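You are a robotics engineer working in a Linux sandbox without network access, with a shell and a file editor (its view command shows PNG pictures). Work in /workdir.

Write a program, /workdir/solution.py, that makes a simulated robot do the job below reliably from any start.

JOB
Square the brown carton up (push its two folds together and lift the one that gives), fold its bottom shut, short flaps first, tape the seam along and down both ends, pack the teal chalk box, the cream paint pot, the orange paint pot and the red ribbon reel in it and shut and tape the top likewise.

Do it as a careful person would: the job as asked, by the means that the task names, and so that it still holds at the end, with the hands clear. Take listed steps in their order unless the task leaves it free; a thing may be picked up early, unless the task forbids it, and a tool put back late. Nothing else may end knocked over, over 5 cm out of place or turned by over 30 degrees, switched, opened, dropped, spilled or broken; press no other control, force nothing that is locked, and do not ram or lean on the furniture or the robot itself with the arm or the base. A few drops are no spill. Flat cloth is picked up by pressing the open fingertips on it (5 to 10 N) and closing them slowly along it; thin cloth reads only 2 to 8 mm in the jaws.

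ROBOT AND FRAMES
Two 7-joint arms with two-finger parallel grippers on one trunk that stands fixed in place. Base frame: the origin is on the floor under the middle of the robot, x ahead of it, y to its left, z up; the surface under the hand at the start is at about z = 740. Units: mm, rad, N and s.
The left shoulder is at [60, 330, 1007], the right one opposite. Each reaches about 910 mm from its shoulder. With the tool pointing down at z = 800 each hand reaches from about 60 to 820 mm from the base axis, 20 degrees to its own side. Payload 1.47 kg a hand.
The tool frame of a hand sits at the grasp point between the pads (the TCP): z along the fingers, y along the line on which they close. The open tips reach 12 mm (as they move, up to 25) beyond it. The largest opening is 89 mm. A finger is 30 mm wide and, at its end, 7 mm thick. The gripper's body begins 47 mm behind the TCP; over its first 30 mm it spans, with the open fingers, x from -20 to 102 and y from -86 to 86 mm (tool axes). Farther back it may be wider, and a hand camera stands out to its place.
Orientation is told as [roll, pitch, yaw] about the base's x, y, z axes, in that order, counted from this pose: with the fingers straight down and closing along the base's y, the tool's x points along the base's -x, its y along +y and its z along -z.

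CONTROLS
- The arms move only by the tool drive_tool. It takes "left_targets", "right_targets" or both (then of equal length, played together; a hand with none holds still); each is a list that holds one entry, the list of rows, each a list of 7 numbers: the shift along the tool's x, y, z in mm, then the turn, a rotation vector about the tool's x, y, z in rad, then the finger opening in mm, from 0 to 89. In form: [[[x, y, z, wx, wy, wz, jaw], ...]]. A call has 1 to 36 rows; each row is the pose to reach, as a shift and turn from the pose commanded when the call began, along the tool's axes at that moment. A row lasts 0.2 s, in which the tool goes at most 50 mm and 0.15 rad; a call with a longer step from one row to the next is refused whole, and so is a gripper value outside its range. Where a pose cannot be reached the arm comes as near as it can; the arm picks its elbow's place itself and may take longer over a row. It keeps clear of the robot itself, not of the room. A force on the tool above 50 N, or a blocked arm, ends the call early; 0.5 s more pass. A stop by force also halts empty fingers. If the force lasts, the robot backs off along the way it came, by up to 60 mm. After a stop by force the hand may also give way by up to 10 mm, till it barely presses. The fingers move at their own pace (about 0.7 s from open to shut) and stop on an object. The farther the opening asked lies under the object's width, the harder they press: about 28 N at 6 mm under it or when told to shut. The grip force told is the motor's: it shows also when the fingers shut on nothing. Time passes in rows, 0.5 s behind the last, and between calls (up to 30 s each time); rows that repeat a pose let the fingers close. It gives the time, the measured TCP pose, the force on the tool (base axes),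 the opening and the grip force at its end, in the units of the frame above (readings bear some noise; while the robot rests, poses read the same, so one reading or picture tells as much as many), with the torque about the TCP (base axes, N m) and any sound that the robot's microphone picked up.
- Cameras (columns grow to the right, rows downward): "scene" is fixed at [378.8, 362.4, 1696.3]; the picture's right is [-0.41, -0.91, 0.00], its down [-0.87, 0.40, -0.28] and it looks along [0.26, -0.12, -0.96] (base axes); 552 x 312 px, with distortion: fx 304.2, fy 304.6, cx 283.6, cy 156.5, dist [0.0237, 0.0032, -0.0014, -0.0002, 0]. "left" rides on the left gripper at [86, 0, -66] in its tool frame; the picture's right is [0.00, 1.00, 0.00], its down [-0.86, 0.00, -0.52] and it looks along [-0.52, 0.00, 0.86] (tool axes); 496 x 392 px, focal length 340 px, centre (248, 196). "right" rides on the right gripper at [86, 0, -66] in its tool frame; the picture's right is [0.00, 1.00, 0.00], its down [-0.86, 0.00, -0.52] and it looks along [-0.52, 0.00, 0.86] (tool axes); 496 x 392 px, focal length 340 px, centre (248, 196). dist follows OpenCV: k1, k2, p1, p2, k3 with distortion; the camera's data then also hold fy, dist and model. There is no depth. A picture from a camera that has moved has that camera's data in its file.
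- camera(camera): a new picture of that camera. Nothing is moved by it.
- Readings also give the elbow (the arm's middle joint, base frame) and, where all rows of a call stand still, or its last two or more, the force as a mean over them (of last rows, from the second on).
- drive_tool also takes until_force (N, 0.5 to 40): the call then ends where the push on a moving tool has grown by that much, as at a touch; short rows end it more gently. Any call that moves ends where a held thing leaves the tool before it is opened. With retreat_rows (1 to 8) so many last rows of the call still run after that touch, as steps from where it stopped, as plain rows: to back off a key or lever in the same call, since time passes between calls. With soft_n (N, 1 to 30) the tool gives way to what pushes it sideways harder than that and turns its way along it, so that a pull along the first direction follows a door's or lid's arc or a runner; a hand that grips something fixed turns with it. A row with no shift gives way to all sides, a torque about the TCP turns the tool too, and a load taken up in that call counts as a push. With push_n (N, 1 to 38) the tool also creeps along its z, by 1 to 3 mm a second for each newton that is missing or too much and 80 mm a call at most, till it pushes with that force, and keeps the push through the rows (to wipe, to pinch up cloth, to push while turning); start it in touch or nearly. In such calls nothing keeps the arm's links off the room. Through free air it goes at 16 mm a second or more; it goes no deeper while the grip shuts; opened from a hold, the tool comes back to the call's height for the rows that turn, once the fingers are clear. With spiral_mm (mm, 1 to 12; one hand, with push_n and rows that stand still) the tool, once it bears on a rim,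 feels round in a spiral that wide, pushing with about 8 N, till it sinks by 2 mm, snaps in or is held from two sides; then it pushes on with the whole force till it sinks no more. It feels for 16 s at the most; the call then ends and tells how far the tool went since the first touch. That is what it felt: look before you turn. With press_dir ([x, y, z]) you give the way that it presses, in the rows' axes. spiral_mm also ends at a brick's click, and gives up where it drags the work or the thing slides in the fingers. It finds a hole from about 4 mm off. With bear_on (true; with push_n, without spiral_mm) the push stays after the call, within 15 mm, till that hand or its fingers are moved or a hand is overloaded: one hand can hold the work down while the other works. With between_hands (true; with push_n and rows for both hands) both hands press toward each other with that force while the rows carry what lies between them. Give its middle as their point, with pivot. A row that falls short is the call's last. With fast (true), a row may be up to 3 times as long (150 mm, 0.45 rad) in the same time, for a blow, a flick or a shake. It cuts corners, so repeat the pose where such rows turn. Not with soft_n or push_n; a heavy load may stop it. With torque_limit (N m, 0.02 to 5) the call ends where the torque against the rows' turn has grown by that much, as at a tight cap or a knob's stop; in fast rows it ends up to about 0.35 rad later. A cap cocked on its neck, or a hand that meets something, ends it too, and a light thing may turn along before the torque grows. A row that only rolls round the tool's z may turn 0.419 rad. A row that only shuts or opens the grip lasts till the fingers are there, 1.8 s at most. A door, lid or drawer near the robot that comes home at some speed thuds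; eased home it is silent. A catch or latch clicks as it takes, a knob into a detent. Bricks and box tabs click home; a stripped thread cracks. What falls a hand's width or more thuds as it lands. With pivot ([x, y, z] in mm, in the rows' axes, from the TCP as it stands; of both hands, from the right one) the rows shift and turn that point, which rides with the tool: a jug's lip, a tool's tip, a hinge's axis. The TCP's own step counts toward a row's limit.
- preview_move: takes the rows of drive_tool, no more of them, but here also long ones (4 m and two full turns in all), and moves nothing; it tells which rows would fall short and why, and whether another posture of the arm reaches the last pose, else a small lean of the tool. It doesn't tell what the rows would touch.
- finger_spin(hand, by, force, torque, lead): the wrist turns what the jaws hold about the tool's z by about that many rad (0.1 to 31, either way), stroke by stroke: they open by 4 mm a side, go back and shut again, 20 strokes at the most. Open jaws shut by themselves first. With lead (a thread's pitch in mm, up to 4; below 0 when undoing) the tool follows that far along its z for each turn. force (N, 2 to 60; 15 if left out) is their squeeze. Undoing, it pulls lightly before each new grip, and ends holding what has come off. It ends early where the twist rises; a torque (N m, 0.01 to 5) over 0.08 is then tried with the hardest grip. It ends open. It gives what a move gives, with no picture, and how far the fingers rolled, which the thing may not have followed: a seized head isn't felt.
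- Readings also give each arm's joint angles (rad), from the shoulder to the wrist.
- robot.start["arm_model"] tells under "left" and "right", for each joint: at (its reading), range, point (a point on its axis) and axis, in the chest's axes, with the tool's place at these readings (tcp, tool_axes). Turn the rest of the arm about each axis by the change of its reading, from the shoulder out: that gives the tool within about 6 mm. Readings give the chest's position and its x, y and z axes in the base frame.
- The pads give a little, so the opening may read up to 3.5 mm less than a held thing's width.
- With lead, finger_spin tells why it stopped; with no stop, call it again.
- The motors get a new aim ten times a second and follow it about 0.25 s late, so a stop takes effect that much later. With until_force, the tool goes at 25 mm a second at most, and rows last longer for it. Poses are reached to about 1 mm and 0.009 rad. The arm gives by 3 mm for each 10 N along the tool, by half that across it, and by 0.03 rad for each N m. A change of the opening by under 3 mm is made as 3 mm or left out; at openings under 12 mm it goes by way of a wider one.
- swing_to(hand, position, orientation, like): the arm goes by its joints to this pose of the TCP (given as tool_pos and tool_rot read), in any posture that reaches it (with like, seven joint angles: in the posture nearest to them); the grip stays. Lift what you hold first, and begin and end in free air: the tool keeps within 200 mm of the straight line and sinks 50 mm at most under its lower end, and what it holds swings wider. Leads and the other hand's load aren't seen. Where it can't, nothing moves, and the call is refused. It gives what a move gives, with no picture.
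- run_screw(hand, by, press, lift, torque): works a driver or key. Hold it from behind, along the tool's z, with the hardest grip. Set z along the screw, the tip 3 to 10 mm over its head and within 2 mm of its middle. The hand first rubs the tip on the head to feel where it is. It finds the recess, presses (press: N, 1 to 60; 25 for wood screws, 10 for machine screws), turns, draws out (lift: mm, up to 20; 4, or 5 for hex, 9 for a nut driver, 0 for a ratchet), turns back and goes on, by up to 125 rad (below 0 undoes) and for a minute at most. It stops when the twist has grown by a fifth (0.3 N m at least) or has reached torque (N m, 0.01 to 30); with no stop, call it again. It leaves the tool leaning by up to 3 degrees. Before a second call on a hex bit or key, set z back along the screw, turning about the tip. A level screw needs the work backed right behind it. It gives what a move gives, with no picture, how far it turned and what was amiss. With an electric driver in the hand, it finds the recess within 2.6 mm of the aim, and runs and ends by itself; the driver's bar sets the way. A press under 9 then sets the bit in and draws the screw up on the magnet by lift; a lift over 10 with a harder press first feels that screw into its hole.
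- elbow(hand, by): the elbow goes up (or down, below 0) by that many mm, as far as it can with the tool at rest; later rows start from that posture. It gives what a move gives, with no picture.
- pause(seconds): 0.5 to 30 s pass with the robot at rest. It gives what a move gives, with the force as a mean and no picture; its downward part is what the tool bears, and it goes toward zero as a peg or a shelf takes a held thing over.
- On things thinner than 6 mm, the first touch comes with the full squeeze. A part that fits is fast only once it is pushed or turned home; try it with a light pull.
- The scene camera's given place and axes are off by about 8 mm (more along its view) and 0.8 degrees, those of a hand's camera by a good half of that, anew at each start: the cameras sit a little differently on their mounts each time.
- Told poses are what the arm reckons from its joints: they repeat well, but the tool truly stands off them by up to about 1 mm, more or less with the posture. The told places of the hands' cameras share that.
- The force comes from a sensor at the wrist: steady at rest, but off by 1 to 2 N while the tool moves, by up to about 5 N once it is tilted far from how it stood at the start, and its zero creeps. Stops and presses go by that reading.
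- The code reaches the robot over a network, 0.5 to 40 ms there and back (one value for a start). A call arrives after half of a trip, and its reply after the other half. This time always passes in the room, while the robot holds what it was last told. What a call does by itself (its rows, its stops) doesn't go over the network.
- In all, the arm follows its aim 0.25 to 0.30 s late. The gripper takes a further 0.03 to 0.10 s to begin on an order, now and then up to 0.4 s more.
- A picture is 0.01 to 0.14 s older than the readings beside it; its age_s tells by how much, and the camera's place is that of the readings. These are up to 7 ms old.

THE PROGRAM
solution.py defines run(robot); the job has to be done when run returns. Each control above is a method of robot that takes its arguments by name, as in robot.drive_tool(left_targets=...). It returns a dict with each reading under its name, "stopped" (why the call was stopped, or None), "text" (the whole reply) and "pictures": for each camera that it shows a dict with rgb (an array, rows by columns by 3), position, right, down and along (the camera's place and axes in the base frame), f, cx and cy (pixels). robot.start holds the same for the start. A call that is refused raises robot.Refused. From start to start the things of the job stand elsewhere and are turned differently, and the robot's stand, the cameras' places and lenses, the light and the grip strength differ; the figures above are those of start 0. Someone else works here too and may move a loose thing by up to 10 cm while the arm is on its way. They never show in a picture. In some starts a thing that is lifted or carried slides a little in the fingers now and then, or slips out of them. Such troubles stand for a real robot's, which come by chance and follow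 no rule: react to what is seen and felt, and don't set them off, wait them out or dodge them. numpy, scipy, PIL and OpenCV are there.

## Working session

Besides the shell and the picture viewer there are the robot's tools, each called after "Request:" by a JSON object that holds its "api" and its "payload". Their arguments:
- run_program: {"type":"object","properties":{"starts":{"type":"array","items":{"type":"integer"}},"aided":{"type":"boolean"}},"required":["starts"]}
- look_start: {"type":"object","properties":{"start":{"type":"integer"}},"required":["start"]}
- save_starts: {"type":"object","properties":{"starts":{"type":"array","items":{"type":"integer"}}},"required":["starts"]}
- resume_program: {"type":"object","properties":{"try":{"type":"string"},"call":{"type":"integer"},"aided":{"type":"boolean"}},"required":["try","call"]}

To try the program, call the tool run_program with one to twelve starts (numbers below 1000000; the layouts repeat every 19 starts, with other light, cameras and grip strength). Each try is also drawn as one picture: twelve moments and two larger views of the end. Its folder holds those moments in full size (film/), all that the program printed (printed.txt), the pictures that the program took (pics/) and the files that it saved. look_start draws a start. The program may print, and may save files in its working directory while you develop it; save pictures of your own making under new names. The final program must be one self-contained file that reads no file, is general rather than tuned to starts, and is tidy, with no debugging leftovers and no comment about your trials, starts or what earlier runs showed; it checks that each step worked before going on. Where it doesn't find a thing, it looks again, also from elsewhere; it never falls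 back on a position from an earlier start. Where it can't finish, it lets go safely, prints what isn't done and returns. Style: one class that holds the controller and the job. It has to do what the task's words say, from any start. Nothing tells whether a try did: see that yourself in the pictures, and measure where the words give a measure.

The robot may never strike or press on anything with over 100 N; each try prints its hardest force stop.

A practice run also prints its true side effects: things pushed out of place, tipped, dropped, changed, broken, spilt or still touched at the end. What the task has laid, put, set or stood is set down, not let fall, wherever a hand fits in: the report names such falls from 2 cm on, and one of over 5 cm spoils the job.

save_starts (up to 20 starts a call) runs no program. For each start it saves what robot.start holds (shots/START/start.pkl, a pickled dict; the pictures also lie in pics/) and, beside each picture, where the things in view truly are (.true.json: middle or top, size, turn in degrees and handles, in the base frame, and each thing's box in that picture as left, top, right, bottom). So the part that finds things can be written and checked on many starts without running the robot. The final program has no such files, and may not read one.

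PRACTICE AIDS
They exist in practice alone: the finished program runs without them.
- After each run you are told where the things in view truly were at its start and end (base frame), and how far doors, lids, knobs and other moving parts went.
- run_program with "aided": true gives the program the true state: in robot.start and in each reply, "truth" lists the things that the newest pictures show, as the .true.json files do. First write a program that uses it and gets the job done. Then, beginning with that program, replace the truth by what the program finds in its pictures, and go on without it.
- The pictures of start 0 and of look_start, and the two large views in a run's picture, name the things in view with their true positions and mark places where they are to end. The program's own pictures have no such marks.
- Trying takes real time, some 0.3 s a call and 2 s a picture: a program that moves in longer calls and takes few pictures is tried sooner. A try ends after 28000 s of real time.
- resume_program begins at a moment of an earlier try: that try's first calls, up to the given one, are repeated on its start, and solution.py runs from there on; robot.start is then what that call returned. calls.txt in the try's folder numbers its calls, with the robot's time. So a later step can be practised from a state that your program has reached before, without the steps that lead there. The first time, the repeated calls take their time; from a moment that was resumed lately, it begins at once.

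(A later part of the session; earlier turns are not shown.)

```bash
cd /workdir; cat src/a_head.py src/a_shapes.py src/b_motion.py
```

```text
"""Squares up a flat carton, tapes its bottom, packs four things in it and tapes its top.

Lengths are in mm and angles in degrees. A pose is (position, rotation matrix); a way point is
(position, rotation matrix, jaw opening). A place on the table is (x, y, yaw).
"""
import contextlib
import itertools
import math
import re

import cv2
import numpy as np
from scipy.optimize import least_squares
from scipy.spatial.transform import Rotation

X, Y, Z = np.eye(3)
HANDS = ('left', 'right')
TOOL_DOWN = np.diag([-1.0, 1.0, -1.0])
TABLE = 740.0
CAMERA_PLACE, CAMERA_TILT = np.array([86.0, 0.0, -66.0]), 31.1
FINGER_EDGE = 13.6


def vec(*values):
    return np.array(values, float)


def unit(v):
    return np.asarray(v, float) / np.linalg.norm(v)


def sin(angle):
    return math.sin(math.radians(angle))


def cos(angle):
    return math.cos(math.radians(angle))


def wrap(angle):
    return (angle + 180) % 360 - 180


def heading(v):
    return math.degrees(math.atan2(v[1], v[0]))


def along(yaw):
    return vec(cos(yaw), sin(yaw), 0)


def turn(axis, angle):
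    return Rotation.from_rotvec(unit(axis) * math.radians(angle)).as_matrix()


def rotation_between(a, b):
    """Rotation vector, in a's axes, that takes orientation a to b."""
    return Rotation.from_matrix(a.T @ b).as_rotvec()


def frame(z, x):
    """The orientation with this z axis and its x axis as near to x as can be."""
    z = unit(z)
    x = unit(x - z * np.dot(x, z))
    return np.column_stack([x, np.cross(z, x), z])


def axes(place, height=0.0):
    """The point at this height over a place on the table, and the place's two level axes."""
    return vec(place[0], place[1], TABLE + height), along(place[2]), along(place[2] + 90)


def tip_reach(opening):
    """How far the fingertips reach beyond the TCP."""
    return math.sqrt(55 ** 2 - (opening / 2 - 9) ** 2) - 29.9


def tool(yaw, lean=0.0):
    """Fingers down and the camera towards yaw; with a lean the fingers point to the camera's side."""
    return frame(-Z * cos(lean) + along(yaw) * sin(lean), along(yaw))


def viewpoint(target, yaw=0.0, tilt=0.0, distance=400.0):
    """The way point from which the camera sees a target, from the side at yaw and tilt off the vertical."""
    rotation = tool(yaw, CAMERA_TILT - tilt - 4)
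    return target + (Z * cos(tilt) + along(yaw) * sin(tilt)) * distance - rotation @ CAMERA_PLACE, rotation, 89


def palm_frame(out, tilt, forth=-Z, camera=1):
    """Both fingers' side edges face against out and lean in by tilt; the camera is outside (1) or inside (-1)."""
    return frame(forth * cos(tilt) - out * sin(tilt), out * camera)


def palm(point, out, tilt, forth=-Z, camera=1):
    """The way point that sets the inner corners of the half open fingertips on both sides of a point."""
    rotation = palm_frame(out, tilt, forth, camera)
    return point - rotation @ vec(-FINGER_EDGE * camera, 0, tip_reach(60)), rotation, 60


def on_flap(hinge, out, fold, lever, rotation, opening=0, off=0.0):
    """The way point with the fingertips on the outside of a flap that is folded so far, at lever from its hinge."""
    normal = out * cos(fold) + Z * sin(fold)
    bulk = 15 * abs(rotation[:, 0] @ normal) + (opening / 2 + 5) * abs(rotation[:, 1] @ normal)
    tip = hinge + (Z * cos(fold) - out * sin(fold)) * lever + normal * (3.5 + off + bulk)
    return tip - rotation[:, 2] * tip_reach(opening), rotation, opening


def raised(way, by):
    return (way[0] + Z * by, *way[1:])


def swing_of(direction):
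    """The shortest rotation that takes straight down to this direction."""
    axis = np.cross(-Z, direction)
    if np.linalg.norm(axis) < 1e-9:
        return np.eye(3)
    return turn(axis, math.degrees(math.acos(np.clip(-direction[2], -1, 1))))

# Shapes: each is a list of convex bodies (corner points, colour).

LENGTH, WIDTH, HEIGHT, CARD = 220.0, 150.0, 96.0, 3.5
FLAP, FLAT = 75.0, 2.0
GOODS = {'teal chalk box': ('teal', 88.0, 50.0, 24.0), 'cream paint pot': ('cream', 47.0, 47.0, 54.0),
         'orange paint pot': ('orange', 47.0, 47.0, 54.0), 'red ribbon reel': ('red', 54.0, 54.0, 31.0)}
COLOURS = {'card': (0.46, 0.04), 'orange': (1.05, 0.07), 'red': (0.72, -0.35), 'teal': (-0.42, 0.19),
           'cream': (0.13, 0.03)}
CORNERS = np.array(list(itertools.product((0, 1), repeat=3)), float)


def brick(corner, *edges):
    return corner + CORNERS @ np.array(edges)


def drum(x, y, radius, low, high):
    return np.array([(x + radius * cos(a), y + radius * sin(a), z) for a in range(0, 360, 15) for z in (low, high)])


def placed(bodies, origin, rotation):
    return [(points @ rotation.T + origin, colour) for points, colour in bodies]


def tube(corner=90.0, upper=(0, 0), lower=(0, 0)):
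    """The carton about its middle: x along the long walls, z along the tube.

    corner is the angle between its walls; upper and lower tell how far the (short, long) flaps are folded.
    """
    slant = along(corner) * WIDTH
    ring = np.array([0 * X, X * LENGTH, X * LENGTH + slant, slant]) - (X * LENGTH + slant) / 2
    bodies = []
    for i, start in enumerate(ring):
        side = ring[(i + 1) % 4] - start
        forth = unit(side)
        out = vec(forth[1], -forth[0], 0)
        bodies.append(brick(start - Z * HEIGHT / 2, side, out * CARD, Z * HEIGHT))
        for up, folds in ((Z, upper), (-Z, lower)):
            fold = folds[1 - i % 2]
            hinge = start + forth * 3 + up * (HEIGHT / 2 - CARD * (i % 2))
            bodies.append(brick(hinge, side - forth * 6, (out * cos(fold) + up * sin(fold)) * CARD,
                                (up * cos(fold) - out * sin(fold)) * FLAP))
    return [(body, 'card') for body in bodies]


def lying_tube(values):
    """The carton on a long wall, at (x, y, yaw, corner angle); the flat blank is one such."""
    middle, u, v = axes(values, CARD + sin(values[3]) * WIDTH / 2)
    return placed(tube(values[3]), middle, np.column_stack([u, Z, -v]))


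def flat_blank(values):
    return lying_tube((*values, FLAT))


def standing_tube(values):
    """The carton on its open flaps, at (x, y, yaw, corner angle, folds of the short and long upper flaps)."""
    return placed(tube(values[3], values[4:6]), axes(values, WAIST[standing_tube])[0], turn(Z, values[2]))


def carton_on_end(place):
    """The carton on a short wall, with its shut end ahead."""
    middle, u, v = axes(place, LENGTH / 2 + CARD)
    return placed(tube(90, (90, 90)), middle, np.column_stack([-Z, v, u]))


def upright_carton(values):
    """The carton on its shut bottom; values as for the standing tube."""
    return placed(tube(values[3], values[4:6], (90, 90)), axes(values, WAIST[upright_carton])[0], turn(Z, values[2]))


WAIST = {standing_tube: 124.0, carton_on_end: 113.5, upright_carton: 51.5}
# How the walls and flaps may stand: the values that follow a shape's place.
OPEN, SHORT_FOLDED, FOLDED, TAPED = (90, 0, 0), (90, 65, 3), (90, 86, 42), (90, 90, 90)
FORMS = {lying_tube: [(82,), (60,), (40,), (20,), (FLAT,)], carton_on_end: [],
         standing_tube: [OPEN, SHORT_FOLDED, FOLDED, TAPED], upright_carton: [OPEN, SHORT_FOLDED, FOLDED, TAPED]}


def good(name):
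    """The shape of one of the goods, as a function of its place."""
    colour, length, width, height = GOODS[name]
    if length > width:
        body = brick(vec(-length / 2, -width / 2, 0), X * length, Y * width, Z * height)
    else:
        body = drum(0, 0, width / 2 - 0.5, 0, height)
    return lambda place: placed([(body, colour)], axes(place)[0], turn(Z, place[2]))


# The tape gun in its own axes: x from the handle to the roller, z along the roller.
GUN_HUB = vec(35.7, 10.3, 0)
GUN = [(drum(*GUN_HUB[:2], 53.3, -23, 24.5), 'orange'), (drum(*GUN_HUB[:2], 36.1, 24.4, 24.9), 'red'),
       (brick(vec(-152, -27.2, -13.2), X * 128, Y * 21.4, Z * 26.4), 'red')]
GUN_HEIGHT = 29.0
ROLLER, NOSE, GUN_GRIP = vec(141.5, -51, 0), vec(150, -17, -29), vec(-48, -17, 1)
GUN_SEAT = (vec(-55, -17, -2), tool(0, 45))


def lying_gun(place):
    return placed(GUN, axes(place, GUN_HEIGHT)[0], turn(Z, place[2]))


def gun_frame(u, slope):
    """The gun's axes with its roller across u and its handle raised by slope from the direction against u."""
    x = u * cos(slope) - Z * sin(slope)
    y = u * sin(slope) + Z * cos(slope)
    return np.column_stack([x, y, np.cross(x, y)])


def gun_pose(seat, roller, u, slope):
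    """The way point that puts the roller at a point; seat is the tool's pose in the gun's axes."""
    basis = gun_frame(u, slope)
    return roller + basis @ (seat[0] - ROLLER), basis @ seat[1], 0


# How far the blank slides while it opens.
SLIDE = 90.0
# Each thing's grip height, the hand's lean, offset along the carton and yaw in it, the height that the
# thing is set down on, and the opening that lets it go.
PACKING = {'teal chalk box': (30, 8, 0, -40, 7, 56), 'cream paint pot': (48, -20, -79, 0, 7, 51),
           'orange paint pot': (48, -20, 79, -180, 7, 51), 'red ribbon reel': (31, 5, 0, -33, 31, 60)}

class Unfinished(Exception):
    """A step of the job could not be done."""


class Slipped(Unfinished):
    """What a hand held has left its fingers."""


class CartonJob:
    """The controller of both arms, what they see, and the steps of the job."""

    def __init__(self, robot):
        self.robot = robot
        self.now = robot.start
        self.heard = []
        self.aim = {}
        self.jaw = {hand: min(89.0, robot.start[hand + '_width']) for hand in HANDS}
        self.chain = {hand: self.read_chain(robot.start['arm_model'][hand]) for hand in HANDS}
        self.mount = {hand: np.zeros(6) for hand in HANDS}
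        self.grey = {}
        self.held = {}
        self.places = {}
        self.front = self.side = self.leaflet = self.station = None
        self.carton = self.shape = self.earlier = self.doubted = self.seat = self.taken = None
        self.sync()

    # Readings

    def pose(self, hand):
        rotation = Rotation.from_euler('xyz', self.now[hand + '_tool_rot']).as_matrix()
        return vec(*self.now[hand + '_tool_pos']), rotation @ TOOL_DOWN

    def force(self, hand):
        return vec(*self.now[hand + '_ft_force'])

    def width(self, hand):
        return self.now[hand + '_width']

    def joints(self, hand):
        return vec(*self.now[hand + '_joint angles'])

    def sync(self, hands=HANDS):
        for hand in hands:
            self.aim[hand] = self.pose(hand)

    def note(self, reply):
        self.now = reply
        if reply.get('heard'):
            self.heard.append(reply['heard'])
        return reply

    # The arms' kinematics and the room that they take

    def read_chain(self, model):
        chest = vec(*self.now['chest position'])
        axis = np.array([unit(a) for a in model['axis']])
        cross = [np.cross(np.eye(3), a) for a in axis]
        return dict(at=vec(*model['at']), range=np.array(model['range']).T, axis=axis, cross=cross,
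                    cross2=[k @ k for k in cross], point=np.array(model['point']) + chest,
                    tcp=vec(*model['tcp']) + chest,
                    rotation=Rotation.from_matrix(np.array(model['tool_axes']).T).as_matrix())

    def forward(self, hand, q):
        """The tool's pose, and each joint's point and axis, at these joint angles."""
        chain = self.chain[hand]
        rotation, shift = np.eye(3), np.zeros(3)
        points, directions = np.empty((7, 3)), np.empty((7, 3))
        for i, angle in enumerate(q - chain['at']):
            points[i] = rotation @ chain['point'][i] + shift
            directions[i] = rotation @ chain['axis'][i]
            rotation = rotation + rotation @ (math.sin(angle) * chain['cross'][i]
                                              + (1 - math.cos(angle)) * chain['cross2'][i])
            shift = points[i] - rotation @ chain['point'][i]
        return rotation @ chain['tcp'] + shift, rotation @ chain['rotation'], points, directions

    @staticmethod
    def jacobian(at, _, points, directions):
        return np.vstack([np.cross(directions, at - points).T / 300, directions.T])

    def refine(self, hand, position, rotation, q, third=0.15):
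        """Joint angles near q for this pose, or None; third is how readily the third joint turns."""
        low, high = self.chain[hand]['range']
        for _ in range(25):
            at, facing, points, directions = self.forward(hand, q)
            error = np.r_[(position - at) / 300, facing @ rotation_between(facing, rotation)]
            if np.linalg.norm(error) < 2e-3:
                return q
            jacobian = self.jacobian(at, facing, points, directions)
            eased = jacobian.T * vec(1, 1, third, 1, 1, 1, 1)[:, None]
            step = eased @ np.linalg.solve(jacobian @ eased + 1e-3 * np.eye(6), error)
            q = np.clip(q + step * min(1, 0.4 / np.abs(step).max()), low + 0.04, high - 0.04)
        return None

    def inverse(self, hand, position, rotation):
        """Joint angles with the elbow up for this pose, or None if there are none."""
        sense = self.chain[hand]['axis'][0][2]
        wrist = position - rotation[:, 2] * 247 - self.chain[hand]['point'][0]
        roll = math.radians(heading(wrist) - self.twist(hand, position, rotation)) * sense
        for fifth, last in ((0, roll), (-1.7, -2), (1.7, 2), (-1.7, 1), (1.7, -1)) if np.linalg.norm(wrist) < 780 else ():
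            q = self.refine(hand, position, rotation, vec(math.radians(heading(wrist)) * sense, 0.1, 0, 2, fifth, 1, last))
            if q is not None:
                return q
        return None

    def within_reach(self, hand, way):
        """The way point, drawn towards the shoulder if the arm is too short for it."""
        outward = (way[0] - self.chain[hand]['point'][0]) * (1, 1, 0)
        for back in range(0, 180, 15) if np.linalg.norm(outward) > 450 else ():
            if self.inverse(hand, way[0] + unit(outward) * (10 - back), way[1]) is not None:
                return (way[0] - unit(outward) * back, *way[1:])
        return way

    def twist(self, hand, position, rotation):
        """The camera's yaw, counted so that the last joint needn't pass its limit."""
        yaw = heading((swing_of(rotation[:, 2]).T @ rotation)[:, 0])
        bearing = heading(position - rotation[:, 2] * 247 - self.chain[hand]['point'][0])
        return bearing + wrap(yaw - bearing)

    @staticmethod
    def hand_balls(position, rotation, opening):
        """Balls (x, y, z, radius) that make up a hand with its camera and wrist."""
        tip, half = tip_reach(opening), opening / 2
        balls = [(0, 0, -122, 40), (-30, 0, -103, 27), (89, 0, -80, 21), (55, 0, -92, 14),
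                 (0, 0, -170, 42), (0, 0, -215, 43), (0, 0, -262, 45)]
        for side in (-1, 1):
            balls += [(x, side * (half + 3), tip - 6, 6) for x in (-9, 9)]
            balls += [(0, side * (half + 9), tip - 32, 15), (0, side * (44 + 0.7 * half), -50, 13),
                      (0, side * 15, -80, 37)]
        balls = np.array(balls, float)
        balls[:, :3] = balls[:, :3] @ rotation.T + position
        return balls

    def arm_balls(self, hand, q):
        """Balls that make up the elbow and the forearm, which bows to the outer side."""
        _, _, points, directions = self.forward(hand, q)
        elbow, wrist = points[3], points[5]
        bow = directions[5] * (72 if hand == 'left' else -72)
        across = directions[3] * np.sign(directions[3][1])
        balls = [(*(elbow + across * side), 52) for side in ((-40, 62) if hand == 'left' else (-62, 40))]
        balls += [(*(elbow + (wrist - elbow) * part), 48) for part in (0.25, 0.45, 1)]
        balls += [(*(wrist + bow), 42), (*(wrist + bow + (elbow - wrist) * 0.25), 36)]
        return np.array(balls)

    @staticmethod
    def gap(balls, blocks):
        """Least gap between balls and upright blocks (x, y, yaw, half length, half width, rounding, top)."""
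        blocks = np.array(blocks, float)
        dx, dy = (balls[:, None, i] - blocks[:, i] for i in (0, 1))
        c, s = np.cos(np.radians(blocks[:, 2])), np.sin(np.radians(blocks[:, 2]))
        a, b = np.abs(dx * c + dy * s) - blocks[:, 3], np.abs(dy * c - dx * s) - blocks[:, 4]
        level = np.hypot(np.maximum(a, 0), np.maximum(b, 0)) + np.minimum(np.maximum(a, b), 0) - blocks[:, 5]
        up = balls[:, None, 2] - blocks[:, 6]
        outside = np.hypot(np.maximum(level, 0), np.maximum(up, 0))
        return float((outside + np.minimum(np.maximum(level, up), 0) - balls[:, None, 3]).min())

    # Moving

    def play(self, paths, **options):
        """Drives the hands through their rows; False if they fell short or ended at a touch that was felt for."""
        count = max(len(path) for path in paths.values())
        paths = {hand: path + path[-1:] * (count - len(path)) for hand, path in paths.items()}
        first = alarms = 0
        while first < count:
            targets = {}
            for hand, path in paths.items():
                origin, basis = self.aim[hand]
                targets[hand + '_targets'] = [[
                    [float(value) for value in (*(basis.T @ (p - origin)), *rotation_between(basis, r), jaw)]
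                    for p, r, jaw in path[first:first + 36]]]
            reply = self.note(self.robot.drive_tool(**targets, **options))
            for hand, path in paths.items():
                position, rotation, self.jaw[hand] = path[first:first + 36][-1]
                self.aim[hand] = (position, rotation)
            resting = {hand: [self.way(hand)] * count for hand in HANDS}
            if reply['stopped']:
                self.sync()
            self.check_hold()
            if reply['stopped']:
                row = re.search(r'row (\d+)', reply['stopped'])
                alarms += 1
                if 'left the tool' not in reply['stopped'] or not row or alarms > 4:
                    self.ensure('until_force' in options, "a hand met something")
                    return False
                paths = paths if options else {**resting, **paths}
                first += max(0, int(row.group(1)) - 2)
                continue
            short = [hand for hand in paths if hand + ' hand out of reach' in reply['text'] and self.is_off(hand)]
            if short:
                self.sync(short)
                return False
            first += 36
        return True

    def check_hold(self):
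        for hand, (name, width) in list(self.held.items()):
            if self.width(hand) < width - 9:
                del self.held[hand]
                raise Slipped(f'the {name} slipped out of the hand')

    def is_off(self, hand):
        """Whether the tool stands farther from its aim than its load explains."""
        position, rotation = self.pose(hand)
        load = np.linalg.norm(self.force(hand))
        return (np.linalg.norm(position - self.aim[hand][0]) > 2 + 0.8 * load
                or np.linalg.norm(rotation_between(rotation, self.aim[hand][1])) > 0.015 + 0.008 * load)

    def way(self, hand, way=None):
        """A way point, completed from the hand's present aim."""
        present = (*self.aim[hand], self.jaw[hand])
        way = tuple(way or ()) + (None,) * 3
        return tuple(old if new is None else new for old, new in zip(present, way))

    @staticmethod
    def rows_for(a, b, step, spin):
        return max(1, math.ceil(max(np.linalg.norm(b[0] - a[0]) / step,
                                    np.linalg.norm(rotation_between(a[1], b[1])) / spin)))

    @staticmethod
    def between(a, b, count):
        spin = rotation_between(a[1], b[1])
        return [(a[0] + (b[0] - a[0]) * part, a[1] @ Rotation.from_rotvec(spin * part).as_matrix(), b[2])
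                for part in np.arange(1, count + 1) / count]

    def move(self, hand, *ways, step=30, spin=0.1, rest=0, **options):
        """Straight lines through the way points; step and spin are the most that a row may go."""
        path = [self.way(hand)]
        for way in ways:
            way = self.way(hand, way)
            path += self.between(path[-1], way, self.rows_for(path[-1], way, step, spin))
        return self.play({hand: path[1:] + path[-1:] * rest}, **options)

    def move_both(self, *pairs, step=30, spin=0.1, rest=0, **options):
        """As move, with a (left, right) pair of way points that are reached together."""
        paths = {hand: [self.way(hand)] for hand in HANDS}
        for pair in pairs:
            ends = {hand: self.way(hand, way) for hand, way in zip(HANDS, pair)}
            count = max(self.rows_for(paths[hand][-1], ends[hand], step, spin) for hand in HANDS)
            for hand in HANDS:
                paths[hand] += self.between(paths[hand][-1], ends[hand], count)
        return self.play({hand: path[1:] + path[-1:] * rest for hand, path in paths.items()}, **options)

    def shift(self, hand, by, **options):
        return self.move(hand, (self.aim[hand][0] + by,), **options)

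    def grip(self, hand, opening):
        return self.move(hand, (None, None, opening), rest=1)

    def touch(self, hand, by, force):
        """Moves gently until the hand meets something; False if it doesn't."""
        self.shift(hand, by, step=2, until_force=force)
        return bool(self.now['stopped'])

    def press(self, hand, direction, force, give, zero, most=4.0):
        """Moves along a direction until the hand pushes with a force; give is the mm that a newton takes."""
        for _ in range(7):
            missing = force + (self.force(hand) - zero) @ direction
            if abs(missing) < 1.5:
                return True
            self.shift(hand, direction * np.clip(missing * give, -most, most), step=3, rest=3)
        return False

    def flight(self, hand, goal, height, pace):
        """Rows that rise to a height, cross over and come down to the goal, easing in and out."""
        start, goal = self.way(hand), self.way(hand, goal)
        twists = [self.twist(hand, *start[:2]), self.twist(hand, *goal[:2])]
        sense = self.chain[hand]['axis'][0][2]
        q = self.joints(hand)
        if abs(q[6]) > 2.2:
            twists[0] += 360 * round((math.degrees((q[0] - q[6]) * sense) - twists[0]) / 360)
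        high = [self.within_reach(hand, raised(way, height - way[0][2]))[0] if height > way[0][2] else way[0]
                for way in (start, goal)]

        def crossing(part):
            facing = unit(start[1][:, 2] * (1 - part) + goal[1][:, 2] * part)
            return (high[0] + (high[1] - high[0]) * part,
                    swing_of(facing) @ tool(twists[0] + (twists[1] - twists[0]) * part), goal[2])

        course = self.between(start, (high[0], *start[1:]), 20)
        course += [crossing(part) for part in np.arange(1, 61) / 60]
        course += self.between((high[1], *goal[1:]), goal, 20)
        course.insert(0, start)
        cost = np.cumsum([0] + [max(np.linalg.norm(b[0] - a[0]) / 45,
                                    np.linalg.norm(rotation_between(a[1], b[1])) / 0.135, 1e-6)
                                for a, b in zip(course, course[1:])]) / pace
        speeds = np.ones(math.ceil(cost[-1]) + 3)
        for stop in range(0, 200, 36):
            for offset, speed in ((0, 0.3), (-1, 0.3), (1, 0.7), (-2, 0.7)):
                if 0 <= stop + offset < len(speeds):
                    speeds[stop + offset] = speed
        speeds = np.r_[speeds, np.ones(len(speeds) // 18), 0.7, 0.3]
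        rows = []
        for at in np.interp(np.cumsum(speeds) / speeds.sum() * cost[-1], cost, np.arange(len(cost))):
            i = min(int(at), len(course) - 2)
            a, b = course[i], course[i + 1]
            spin = Rotation.from_rotvec(rotation_between(a[1], b[1]) * (at - i)).as_matrix()
            rows.append((a[0] + (b[0] - a[0]) * (at - i), a[1] @ spin, b[2]))
        return rows

    def fly(self, height=0.0, pace=1.0, **goals):
        """Takes one hand or both through free air to their goals."""
        paths = {hand: self.flight(hand, goal, height, pace) for hand, goal in goals.items()}
        for hand, rows in paths.items():
            self.set_elbow(hand, rows)
        if self.play(paths):
            for hand in goals:
                self.set_elbow(hand)
            return True
        return len(goals) > 1 and all([self.fly(height, pace, **{hand: goal}) for hand, goal in goals.items()])

    def wall_room(self, q):
        """The gap between the left arm and the wall."""
        return (self.side or 475) + 10 - (self.arm_balls('left', q) @ (0, 1, 0, 1)).max()

    def postures(self, hand, position, rotation, q):
        """Chains of joint angles that lead from q to other places of the elbow, with the tool at rest."""
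        yield [q]
        for sense in (-1, 1):
            chain, way = [q], vec(-1, 0, 1, 0, 0, 0, 0) * sense
            for _ in range(4):
                free = np.linalg.svd(self.jacobian(*self.forward(hand, chain[-1])))[2][-1]
                way = free * np.sign(free @ way)
                chain = chain + [self.refine(hand, position, rotation, chain[-1] + way * 0.45, 1)]
                if chain[-1] is None:
                    break
                yield chain

    def rehearse(self, hand, chain, rows):
        """The joint angles that follow a chain as the tool goes through rows, or None if it can't."""
        for row in rows:
            chain = chain + [self.refine(hand, *row[:2], chain[-1], 1)]
            if chain[-1] is None:
                return None
        return np.array(chain)

    def best_posture(self, hand, way, q, rows):
        """(ease, chain, course) for the posture from which the arm keeps off the wall and its wrist stays bent."""
        best = (-999, [q], np.array([q]))
        for chain in self.postures(hand, *way[:2], q):
            course = self.rehearse(hand, chain, rows)
            if course is None:
                continue
            later = course[len(chain) - 1:]
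            room = min(map(self.wall_room, course[min(1, len(course) - 1):])) if hand == 'left' else np.inf
            swivel = max(abs(self.forward(hand, angles)[3][3, 2]) for angles in (*later[::4], later[-1]))
            ease = -max(0, 34 - room) ** 2 / 20 - 150 * max(0, swivel - 0.35) ** 2
            ease -= 10 * max(0, abs(later[-1, 2]) - 0.2) + 40 * np.clip(0.45 - later[:, 5].min(), 0, 0.7)
            ease -= 30 * max(0, np.abs(later[:, 4]).max() - 2.5) + 100 * (later[-1, 5] < 0 and abs(later[-1, 4]) > 1.5)
            ease -= 100 * max(0, np.abs(later[:, 6]).max() - 2.8) + (len(chain) + 1 if len(chain) > 1 else 0)
            if ease > best[0]:
                best = (ease, chain, later)
            if best[0] > -3:
                break
        return best

    def set_elbow(self, hand, rows=()):
        """Swings the elbow, which drifts as the arm moves, to its best place for the coming rows."""
        position, rotation = self.aim[hand]
        for q in self.best_posture(hand, self.aim[hand], self.joints(hand), rows)[1][1:]:
            try:
                self.note(self.robot.swing_to(
                    hand=hand, position=position.tolist(), like=q.tolist(),
                    orientation=Rotation.from_matrix(rotation @ TOOL_DOWN).as_euler('xyz').tolist()))
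            except self.robot.Refused:
                return
            self.ensure(not self.now['stopped'], "the arm met something")

    @staticmethod
    def ensure(condition, trouble):
        if not condition:
            raise Unfinished(trouble)
```

```bash
cd /workdir; cat src/c_eyes.py src/c_room.py src/d_find.py
```

```text
    # Seeing

    def view(self, hand):
        """A new picture of a hand's camera, as warmth, greenness and lightness against the table's grey."""
        picture = self.robot.camera(camera=hand)['pictures'][hand]
        return self.develop(hand, picture)

    def develop(self, hand, picture):
        red, green, blue = np.log(cv2.GaussianBlur(picture['rgb'].astype(np.float32), (0, 0), 0.8) + 6).transpose(2, 0, 1)
        tint = np.dstack([red - blue, green - (red + blue) / 2, (red + green + blue) / 3])
        if hand not in self.grey:
            plain = (np.abs(tint[..., 0]) < 0.22) & (np.abs(tint[..., 1]) < 0.1)
            plain &= tint[..., 2] > np.percentile(tint[..., 2], 60) - 0.4
            self.grey[hand] = np.median(tint[plain], axis=0)
        tint -= self.grey[hand]
        rows, columns = np.indices(tint.shape[:2])
        fingers = (tint[..., 2] < -0.45) & (np.abs(tint[..., :2]).max(axis=2) < 0.25) & (rows > picture['cy'] + 35)
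        if self.width(hand) > 80:
            fingers &= np.abs(columns - picture['cx']) > 90
        tint[cv2.dilate(fingers.astype(np.uint8), np.ones((7, 7))) > 0] = np.nan
        basis = np.column_stack([picture[name] for name in ('right', 'down', 'along')])
        return dict(hand=hand, tint=tint, position=vec(*picture['position']), basis=basis,
                    darkest=-1.0, f=picture['f'], centre=vec(picture['cx'], picture['cy']) - 0.5)

    def project(self, view, points):
        """Pixels (column, row) of points, with the camera's mount as it has been measured."""
        mount = self.mount[view['hand']]
        local = (points - view['position']) @ view['basis'] - mount[:3]
        local = local + np.cross(local, np.radians(mount[3:]))
        return local[..., :2] / np.maximum(local[..., 2:], 5) * view['f'] + view['centre']

    @staticmethod
    def likeness(view, colour):
        """How much each pixel has of a colour, from 0 to 1."""
        if colour not in view:
            hue = vec(*COLOURS[colour])
            strength = np.linalg.norm(hue)
            share = view['tint'][..., :2] @ hue / strength ** 2
            astray = np.abs(view['tint'][..., :2] @ vec(-hue[1], hue[0])) / strength
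            like = np.minimum(share, 2.2 - astray / (0.03 + 0.1 * strength * np.maximum(share, 1)))
            if colour in ('card', 'cream'):
                like = np.minimum(like, (1.9 - share) * 3 if colour == 'card' else 3 - share)
            view[colour] = np.nan_to_num(np.clip(like * (view['tint'][..., 2] > -1.7), 0, 1), nan=0.5).astype(np.float32)
        return view[colour]

    @staticmethod
    def sample(image, pixels, outside=np.nan):
        flat = np.clip(pixels, -9, 9999).reshape(-1, 2).astype(np.float32)
        flat = np.resize(flat, (len(flat) // 1000 + 1, 1000, 2))
        values = cv2.remap(image, flat, None, cv2.INTER_LINEAR, borderValue=float(outside))
        return values.ravel()[:pixels.size // 2].reshape(pixels.shape[:-1])

    def outline(self, view, bodies):
        """Points on a shape's outline in a picture: (two corners, the part between them, the normal, colour)."""
        marks, first = [], 0
        cover = {colour: np.zeros(view['tint'].shape[:2], np.float32) for _, colour in bodies}
        for points, colour in bodies:
            pixels = np.clip(self.project(view, points), -3000, 3000)
            hull = cv2.convexHull(pixels.astype(np.float32), returnPoints=False)[:, 0]
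            cv2.fillConvexPoly(cover[colour], np.round(pixels[hull] * 16).astype(np.int32), 1, shift=4)
            for a, b in zip(hull, np.roll(hull, -1)):
                side = pixels[b] - pixels[a]
                count = round(np.linalg.norm(side) / 5)
                normal = vec(side[1], -side[0]) / (np.linalg.norm(side) + 1e-9)
                for part in (np.arange(count) + 0.5) / max(count, 1):
                    marks.append((first + a, first + b, part, *normal, *(pixels[a] + side * part),
                                  list(cover).index(colour)))
            first += len(points)
        marks = np.array(marks).reshape(-1, 8)
        for index, colour in enumerate(cover):
            mine = marks[marks[:, 7] == index]
            inner, outer, beyond = (self.sample(cover[colour], mine[:, 5:7] + mine[:, 3:5] * out) for out in (-3, 2, 5))
            yield colour, mine[(inner > 0.9) & (outer < 0.1) & (beyond < 0.1)]

    def edges(self, view, bodies, reach):
        """Where the picture has each colour's edge near the outline, and how many points could be tried."""
        steps = np.arange(-reach - 3, reach + 3.1, 0.5)
        found, tried = [], 0
        for colour, marks in self.outline(view, bodies):
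            pixels = marks[:, None, 5:7] + marks[:, None, 3:5] * steps[:, None]
            like = np.nan_to_num(self.sample(self.likeness(view, colour), pixels), nan=0.5)
            total = np.cumsum(like, axis=1) - like / 2
            drop = (2 * total[:, 6:-6] - total[:, :-12] - total[:, 12:]) / 6
            best = np.argmax(drop - 0.15 * np.abs(steps[6:-6]) / reach, axis=1)
            rows = np.arange(len(marks))
            inner, outer = like[rows, best], like[rows, best + 12]
            middle = ((total[rows, best + 12] - total[rows, best]) / 12 - outer) / np.maximum(inner - outer, 0.1)
            offset = steps[best] + 6 * np.clip(middle, 0.2, 0.8)
            light = self.sample(view['tint'][..., 2].copy(), marks[:, 5:7] + marks[:, 3:5] * (offset[:, None] + 4))
            clear = light > view['darkest']
            marks[:, 5:7] += marks[:, 3:5] * offset[:, None]
            found.append(marks[clear & (drop[rows, best] > 0.4)])
            tried += clear.sum()
        return np.vstack(found), tried

    def fit(self, shape, guess, spread, views, reaches=(12, 6, 3, 3), calibrate=False):
        """The shape's values that lay its outline on the pictures' edges, and the share of it that matches."""
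        count = len(guess)
        guess, spread = vec(*guess), vec(*spread)
        if calibrate:
            guess, spread = np.r_[guess, np.zeros(12)], np.r_[spread, np.tile([5, 5, 5, 0.4, 0.4, 0.4], 2)]

        def misfit(values):
            if calibrate:
                self.mount = dict(zip(HANDS, values[count:].reshape(2, 6)))
            corners = np.vstack([points for points, _ in shape(values[:count])])
            errors = []
            for view, (marks, _) in zip(views, seen):
                a, b = corners[marks[:, 0].astype(int)], corners[marks[:, 1].astype(int)]
                pixels = self.project(view, a + (b - a) * marks[:, 2:3])
                errors.append(((pixels - marks[:, 5:7]) * marks[:, 3:5]).sum(axis=1))
            return np.concatenate(errors)

        def robust(values):
            errors = misfit(values) / (reach / 4)
            return np.r_[errors / (1 + errors ** 2) ** 0.4, (values - guess) / spread]

        values = np.r_[guess[:count], *self.mount.values()][:len(guess)]
        for reach in reaches:
            seen = [self.edges(view, shape(values[:count]), reach) for view in views]
            values = least_squares(robust, values, x_scale=spread, max_nfev=12, ftol=1e-4).x
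        matching = (np.abs(misfit(values)) < 1.5).sum()
        return values[:count], matching / max(20, sum(tried for _, tried in seen))

    def belied(self, bodies, views):
        """The share of the carton's outline with card just outside it or with none just inside."""
        middle, wrong = np.vstack([points for points, _ in bodies]).mean(axis=0), []
        for view in views:
            card = self.likeness(view, 'card')
            steps = np.arange(6, 13, 1.5)[:, None] * view['f'] / np.linalg.norm(middle - view['position'])
            for _, marks in self.outline(view, bodies):
                outer, inner = (marks[:, None, 5:7] + marks[:, None, 3:5] * steps * side for side in (1, -1))
                beyond, light = self.sample(card, outer), self.sample(view['tint'][..., 2].copy(), inner)
                within = self.sample(np.maximum(card, self.likeness(view, 'orange')), inner)
                bad = (beyond > 0.7).all(axis=1) | ((within < 0.35) & (light > -1)).all(axis=1)
                wrong += bad[~np.isnan(beyond + light).any(axis=1)].tolist()
        return sum(wrong) / (len(wrong) + 20)

    def search(self, shape, guess, views, span, turns, step=10):
        """The place within a span and these turns where the shape best covers its colours."""
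        origin = vec(guess[0], guess[1], 0)
        grid = np.arange(-span, span + 1, step)
        shifts = np.array([(x, y, 0) for x in grid for y in grid])
        best = (-1, None)
        for angle in turns:
            scores = []
            for colour in {colour for _, colour in shape(guess)}:
                points = np.vstack([(body + (body.mean(axis=0) - body) * 0.12)[::max(1, len(body) // 16 * 2 - 1)]
                                    for body, own in shape((*guess[:2], guess[2] + angle, *guess[3:])) if own == colour])
                for view in views:
                    if 'soft ' + colour not in view:
                        like = np.where(view['tint'][..., 2] < -1.0, np.maximum(0.5, self.likeness(view, colour)),
                                        self.likeness(view, colour))
                        view['soft ' + colour] = cv2.GaussianBlur(like, (0, 0), 2.5)
                    pixels = self.project(view, shifts[:, None] + points)
                    scores.append(self.sample(view['soft ' + colour], pixels, 0.5).mean(axis=1))
            score = np.mean(scores, axis=0)
            if score.max() > best[0]:
                best = (score.max(), (*(origin + shifts[score.argmax()])[:2], guess[2] + angle, *guess[3:]))
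        return vec(*best[1])


    def steps_across(self, views, middles, runs, normal):
        """Steps in lightness across lines on the table, and where they lead from bare table to something grey."""
        points = middles[:, None] + runs
        sides = [np.concatenate([np.dstack([
            self.sample(view['tint'][..., i].copy(), self.project(view, points + normal * side)) for i in range(3)])
            for view in views], axis=1) for side in (-18, -5, 5, 18)]
        usable = np.all([np.abs(side[..., 0]) < 0.15 for side in sides], axis=0)
        usable &= (sides[1][..., 2] > -0.8) & (np.abs(sides[0][..., 2] - sides[1][..., 2]) < 0.1)
        return np.nan_to_num(sides[2][..., 2] - sides[1][..., 2]), usable

    def table_front(self, views, inside):
        """The x of the table's front edge, looked for from a point on the table."""
        xs = np.arange(inside, 100, -2)
        step, usable = self.steps_across(views, np.outer(xs, X) + Z * TABLE, np.outer(range(-300, 420, 8), Y), -X)
        scores = (usable & (np.abs(step) > 0.08)).sum(axis=1) / (usable.sum(axis=1) + 40)
        first = np.argmax(scores > 0.6 * scores.max())
        return float(xs[first + 2]) if scores.max() > 0.25 and first < len(xs) - 2 else None

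    def table_side(self, views, front):
        """The y of the dark gap between the table and the wall."""
        ys = np.arange(340, 760, 2)
        step, usable = self.steps_across(views, np.outer(ys, Y) + Z * TABLE,
                                         np.outer(front + np.arange(20, 480, 5), X), Y)
        scores = (np.clip(-step, -0.15, 0.15) * usable).sum(axis=1) / (usable.sum(axis=1) + 20)
        return float(ys[scores.argmax()]) if scores.max() > 0.02 else None

    def leaflet_foot(self, views, front, y):
        """The middle and the yaw of the leaflet's lower edge, looked for about this y."""
        xs, best = front + np.arange(330, 600, 3), (0.2, None)
        for yaw, aside in itertools.product(range(-18, 19, 2), range(-90, 91, 30)):
            step, usable = self.steps_across(views, np.outer(xs, X) + vec(0, y + aside, TABLE),
                                             np.outer(range(-204, 205, 12), along(yaw + 90)), along(yaw))
            marked = usable & (step > 0.15)
            scores = (marked.sum(axis=1) - (usable & ~marked).sum(axis=1) / 2) / 50
            if scores.max() > best[0]:
                best = (scores.max(), (float(xs[scores.argmax()]), y + aside, yaw))
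        return best[1]

    # Finding things

    def look(self, height=1080.0, **ways):
        """Flies the hands to their viewpoints and returns what they see."""
        self.fly(height, **ways)
        return [self.view(hand) for hand in ways]

    def overhead(self, hand, x, y, distance=420.0):
        """A view straight down on a point of the table, or from as near to it as the arm gets."""
        way = viewpoint(vec(min(x, 820), min(y, (self.side or 475) - 170), TABLE), distance=distance)
        return self.look(**{hand: self.within_reach(hand, way)})

    def park(self, *hands):
        for hand in hands:
            self.fly(1080, **{hand: (vec(330, 250 if hand == 'left' else -270, 1100), tool(0), 89)})

    def locate(self, shape, guesses, spread, views):
        """The values of a shape at one of the guesses or round about; None if the pictures don't show it."""
        best = (0.5, None)
        for wide, guess in itertools.product((False, True), guesses):
            if best[0] < (0.7 if wide else 0.85):
                start = self.search(shape, guess, views, 130, range(-36, 37, 6)) if wide else guess
                values, share = self.fit(shape, start, spread, views)
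                if share > best[0]:
                    best = (share, values)
        return best[1]

    def slot_is_left(self, place, views):
        """Whether the dark slots between the blank's upper flaps lie on the side against its yaw."""
        middle, u, v = axes(place, 11)
        darkness = []
        for side in (-1, 1):
            points = middle + np.array([[u * (side * 35 + a) + v * b for a in range(-8, 9)]
                                        for b in (-110, -90, -70, 70, 90, 110)])
            light = np.vstack([self.sample(view['tint'][..., 2].copy(), self.project(view, points)) for view in views])
            darkness.append(np.nan_to_num(np.ptp(light, axis=1)).sum())
        return darkness[0] > darkness[1]

    def survey(self):
        """Finds the blank, measures the cameras' mounts on it, and maps the table and the things on it."""
        for x in (500, 620, 400):
            views = self.look(right=(vec(x, -120, 1090), tool(-90), 89)) + self.look(left=(vec(x, 220, 1090), tool(90), 89))
            blank = self.search(flat_blank, (x, 50, -90), views, 240, range(-90, 90, 8), 20)
            blank, share = self.fit(flat_blank, blank, (50, 50, 20), views, (20, 12, 6, 5), calibrate=True)
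            if share > 0.6:
                break
        else:
            raise Unfinished("the flat carton wasn't found")
        x, y = np.clip(blank[0], 420, 600), np.clip(blank[1], -40, 140)
        self.park('right')
        views += self.look(left=(vec(x, y + 10, 1080), tool(-90), 89))
        views += self.look(0, left=(vec(x - 40, y + 120, 900), tool(0, 10), 89))
        left = self.overhead('left', x - 60, 300) + self.overhead('left', x + 130, 300)
        views += self.look(right=(vec(x, y - 80, 1080), tool(90), 89))
        views += self.look(0, right=(vec(x - 40, y - 110, 920), tool(0, 10), 89))
        right = self.overhead('right', x + 130, y - 60) + self.overhead('right', x + 20, y - 310)
        views += left + right
        blank, _ = self.fit(flat_blank, blank, (50, 50, 20), views, (8, 5, 3, 3), calibrate=True)
        blank[2] = wrap(blank[2] + (90 if self.slot_is_left(blank, views[:2]) else 270)) - 90
        self.carton, self.shape = vec(*blank, FLAT), lying_tube
        self.front = self.table_front(views, round(blank[0]) - 60) or blank[0] - 130
        self.side = self.table_side(left, self.front) or 450.0
        self.leaflet = self.leaflet_foot(views, self.front, self.side - 480) or (self.front + 375, self.side - 480, 0)
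        for name in GOODS:
            self.places[name] = self.spot(name, left)
        self.places['gun'] = self.spot_gun(right[1:])
        for name in [name for name, place in self.places.items() if place is None]:
            self.find(name)

    def blobs(self, view, colour, height):
        """Points at a height under the middles of a picture's patches of a colour."""
        mask = cv2.morphologyEx((self.likeness(view, colour) > 0.6).astype(np.uint8), cv2.MORPH_OPEN, np.ones((4, 4)))
        _, _, stats, middles = cv2.connectedComponentsWithStats(cv2.dilate(mask, np.ones((7, 7))))
        for area, middle in zip(stats[1:, 4], middles[1:]):
            ray = view['basis'] @ vec(*((middle - view['centre']) / view['f']), 1)
            depth = (TABLE + height - view['position'][2]) / ray[2]
            if depth > 0 and 900 < area * (depth / view['f']) ** 2 < 14000:
                yield view['position'] + ray * depth

    def spot(self, name, views):
        """Where one of the goods stands on the table, or None."""
        colour, length, width, height = GOODS[name]
        shape, best = good(name), (0.55, None)
        for point in [point for view in views for point in self.blobs(view, colour, height * 0.7)]:
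            if self.front - 10 < point[0] < self.front + 540 and self.side - 640 < point[1] < self.side + 10:
                guess = self.search(shape, (*point[:2], 0), views, 16, range(0, 180, 10) if length > width else [0], 4)
                place, share = self.fit(shape, guess, (20, 20, 20), views, (8, 5, 3))
                if share > best[0]:
                    best = (share, place)
        return best[1]

    def spot_gun(self, views):
        """Where the tape gun lies, or None: its red handle leads away from the red hub of its roll."""
        handle = np.array([(x, -17, -12) for x in range(-130, -30, 10)]) - GUN_HUB
        best = (0.7, None)
        for view in views:
            for hub in self.blobs(view, 'red', 54):
                lines = np.array([hub + handle @ turn(Z, yaw).T for yaw in range(360)])
                red = self.sample(cv2.GaussianBlur(self.likeness(view, 'red'), (0, 0), 4), self.project(view, lines), 0)
                yaw = wrap(red.mean(axis=1).argmax())
                if red.mean(axis=1).max() > 0.45:
                    place, share = self.fit(lying_gun, (*(hub - turn(Z, yaw) @ GUN_HUB)[:2], yaw), (20, 20, 20), views)
                    best = max(best, (share, place), key=lambda pair: pair[0])
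        return best[1]

    def find(self, name):
        """Looks for the gun or one of the goods, first where it last was."""
        hand, y = ('right', self.side - 780) if name == 'gun' else ('left', self.side - 170)
        last = [self.places[name][:2]] if self.places.get(name) is not None else []
        inward = -150 if hand == 'left' else 150
        for x, y in last + [(self.front + depth, y + aside) for aside in (0, inward) for depth in (300, 140, 430)]:
            views = self.overhead(hand, x, y, 400)
            place = self.spot_gun(views) if name == 'gun' else self.spot(name, views)
            if place is not None:
                self.places[name] = place
                return place
        raise Unfinished(f"the {name} wasn't found")

    def find_carton(self, shape, *guesses, spread=(15, 15, 6, 4, 10, 5)):
        """Looks at the carton from both sides and notes how it stands; returns the views."""
        spread = spread[:len(guesses[0])]
        target = np.mean([points.mean(axis=0) for points, _ in shape(guesses[0])], axis=0)
        for yaws, tilt, distance in (((100, -80), 33, 430), ((125, -110), 30, 460), ((70, -130), 25, 400)):
            views = self.look(**{hand: self.within_reach(hand, viewpoint(target, yaw, tilt, distance))
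                                 for hand, yaw in zip(HANDS, yaws)})
            values = self.locate(shape, guesses, spread, views)
            if values is not None:
                self.carton, self.shape = values, shape
                return views
        raise Unfinished("the carton isn't as it should be")

    def find_carton_afresh(self):
        """Looks for the carton however its walls and flaps stand, as it is thought to lie or else as it lay before."""
        for shape, values in filter(None, ((self.shape, self.carton), self.earlier)):
            try:
                return self.find_carton(shape, values, *((*values[:3], *form) for form in FORMS[shape]))
            except Unfinished:
                continue
        raise Unfinished("the carton wasn't found again")

    def check_carton(self, *hands):
        """Makes sure that nobody has moved the carton; a doubt that a closer look has cleared isn't raised again."""
        if self.belied(self.shape(self.carton), [self.view(hand) for hand in hands]) > 0.12:
            cleared = self.doubted is not None and np.linalg.norm(self.doubted - self.carton[:3]) < 6
            self.doubted = None if cleared else self.carton[:3].copy()
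            self.ensure(cleared, "the carton has been moved")

    def approach(self, height, **ways):
        """Flies the hands to where they begin their work on the carton."""
        self.ensure(self.fly(height, **ways), "the carton can't be reached")
        self.check_carton(*ways)

    def feel_down(self, *pairs):
        """Lowers both hands gently through room that should be free."""
        self.ensure(self.move_both(*pairs, step=5, until_force=7), "the hands didn't get to the carton")

    def obstacles(self, *without):
        """Blocks for the wall, the leaflet, what stands behind and on the far right, and the loose things."""
        foot, forth, _ = axes(self.leaflet)
        blocks = [(500, self.side + 510, 0, 2000, 500, 0, 3000), (500, self.side - 1245, 0, 2000, 300, 0, 835),
                  (self.front + 720, self.side - 130, 0, 200, 130, 0, 835)]
        blocks += [(*(foot + forth * (back + 100))[:2], self.leaflet[2], 100, 235, 0, top)
                   for back, top in ((-5, 790), (12, 845), (32, 900), (52, 955), (72, 1010))]
        for name, place in self.places.items():
            if name in without or place is None:
                continue
            if name == 'gun':
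                middle, u, v = axes(place)
                blocks += [(*(middle + u * a + v * b)[:2], place[2], *size) for a, b, *size in (
                    (36, 10, 0, 0, 54, 798), (-88, -17, 65, 11, 0, 783), (55, -25, 100, 25, 13, 798))]
            else:
                _, length, width, height = GOODS[name]
                size = (length / 2, width / 2, 0) if length > width else (0, 0, width / 2)
                blocks.append((*place[:3], *size, TABLE + height))
        return blocks

    @staticmethod
    def rim_balls(place, length, width):
        """Small balls round a footprint on the table."""
        middle, u, v = axes(place, 10)
        rim = [(a, b) for a in np.linspace(-1, 1, 15) for b in (-1, 1)]
        rim += [(a, b) for a in (-1, 1) for b in np.linspace(-0.8, 0.8, 9)]
        return np.array([(*(middle + u * a * length / 2 + v * b * width / 2), 1) for a, b in rim])

    def arm_room(self, hand, way, blocks):
        """The gap that elbow and forearm keep at a way point; far below zero if it is out of reach."""
        q = self.inverse(hand, *way[:2])
        if q is None:
            return -100.0
        other = self.chain[HANDS[hand == 'left']]['point'][0]
        return self.gap(self.arm_balls(hand, q), blocks + [(*other[:2], 0, 0, 0, 90, 1400)])

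    def choose(self, options, blocks, enough=18.0):
        """The value of the option (value, cost, balls, {hand: way points}) with most room for its cost, and that room."""
        ranked = []
        for value, cost, balls, ways in options:
            ways = [(hand, way) for hand in ways for way in ways[hand]]
            balls = np.vstack([*balls, *(self.hand_balls(*way) for _, way in ways)])
            ranked.append((min(enough, self.gap(balls, blocks)), cost, value, ways))
        best = (-np.inf, None, None)
        for room, cost, value, ways in sorted(ranked, key=lambda option: option[1] - option[0]):
            for hand, way in ways:
                if room - cost > best[0]:
                    room = min(room, self.arm_room(hand, way, blocks))
            if room - cost > best[0]:
                best = (room - cost, value, room)
        return best[1:]
```

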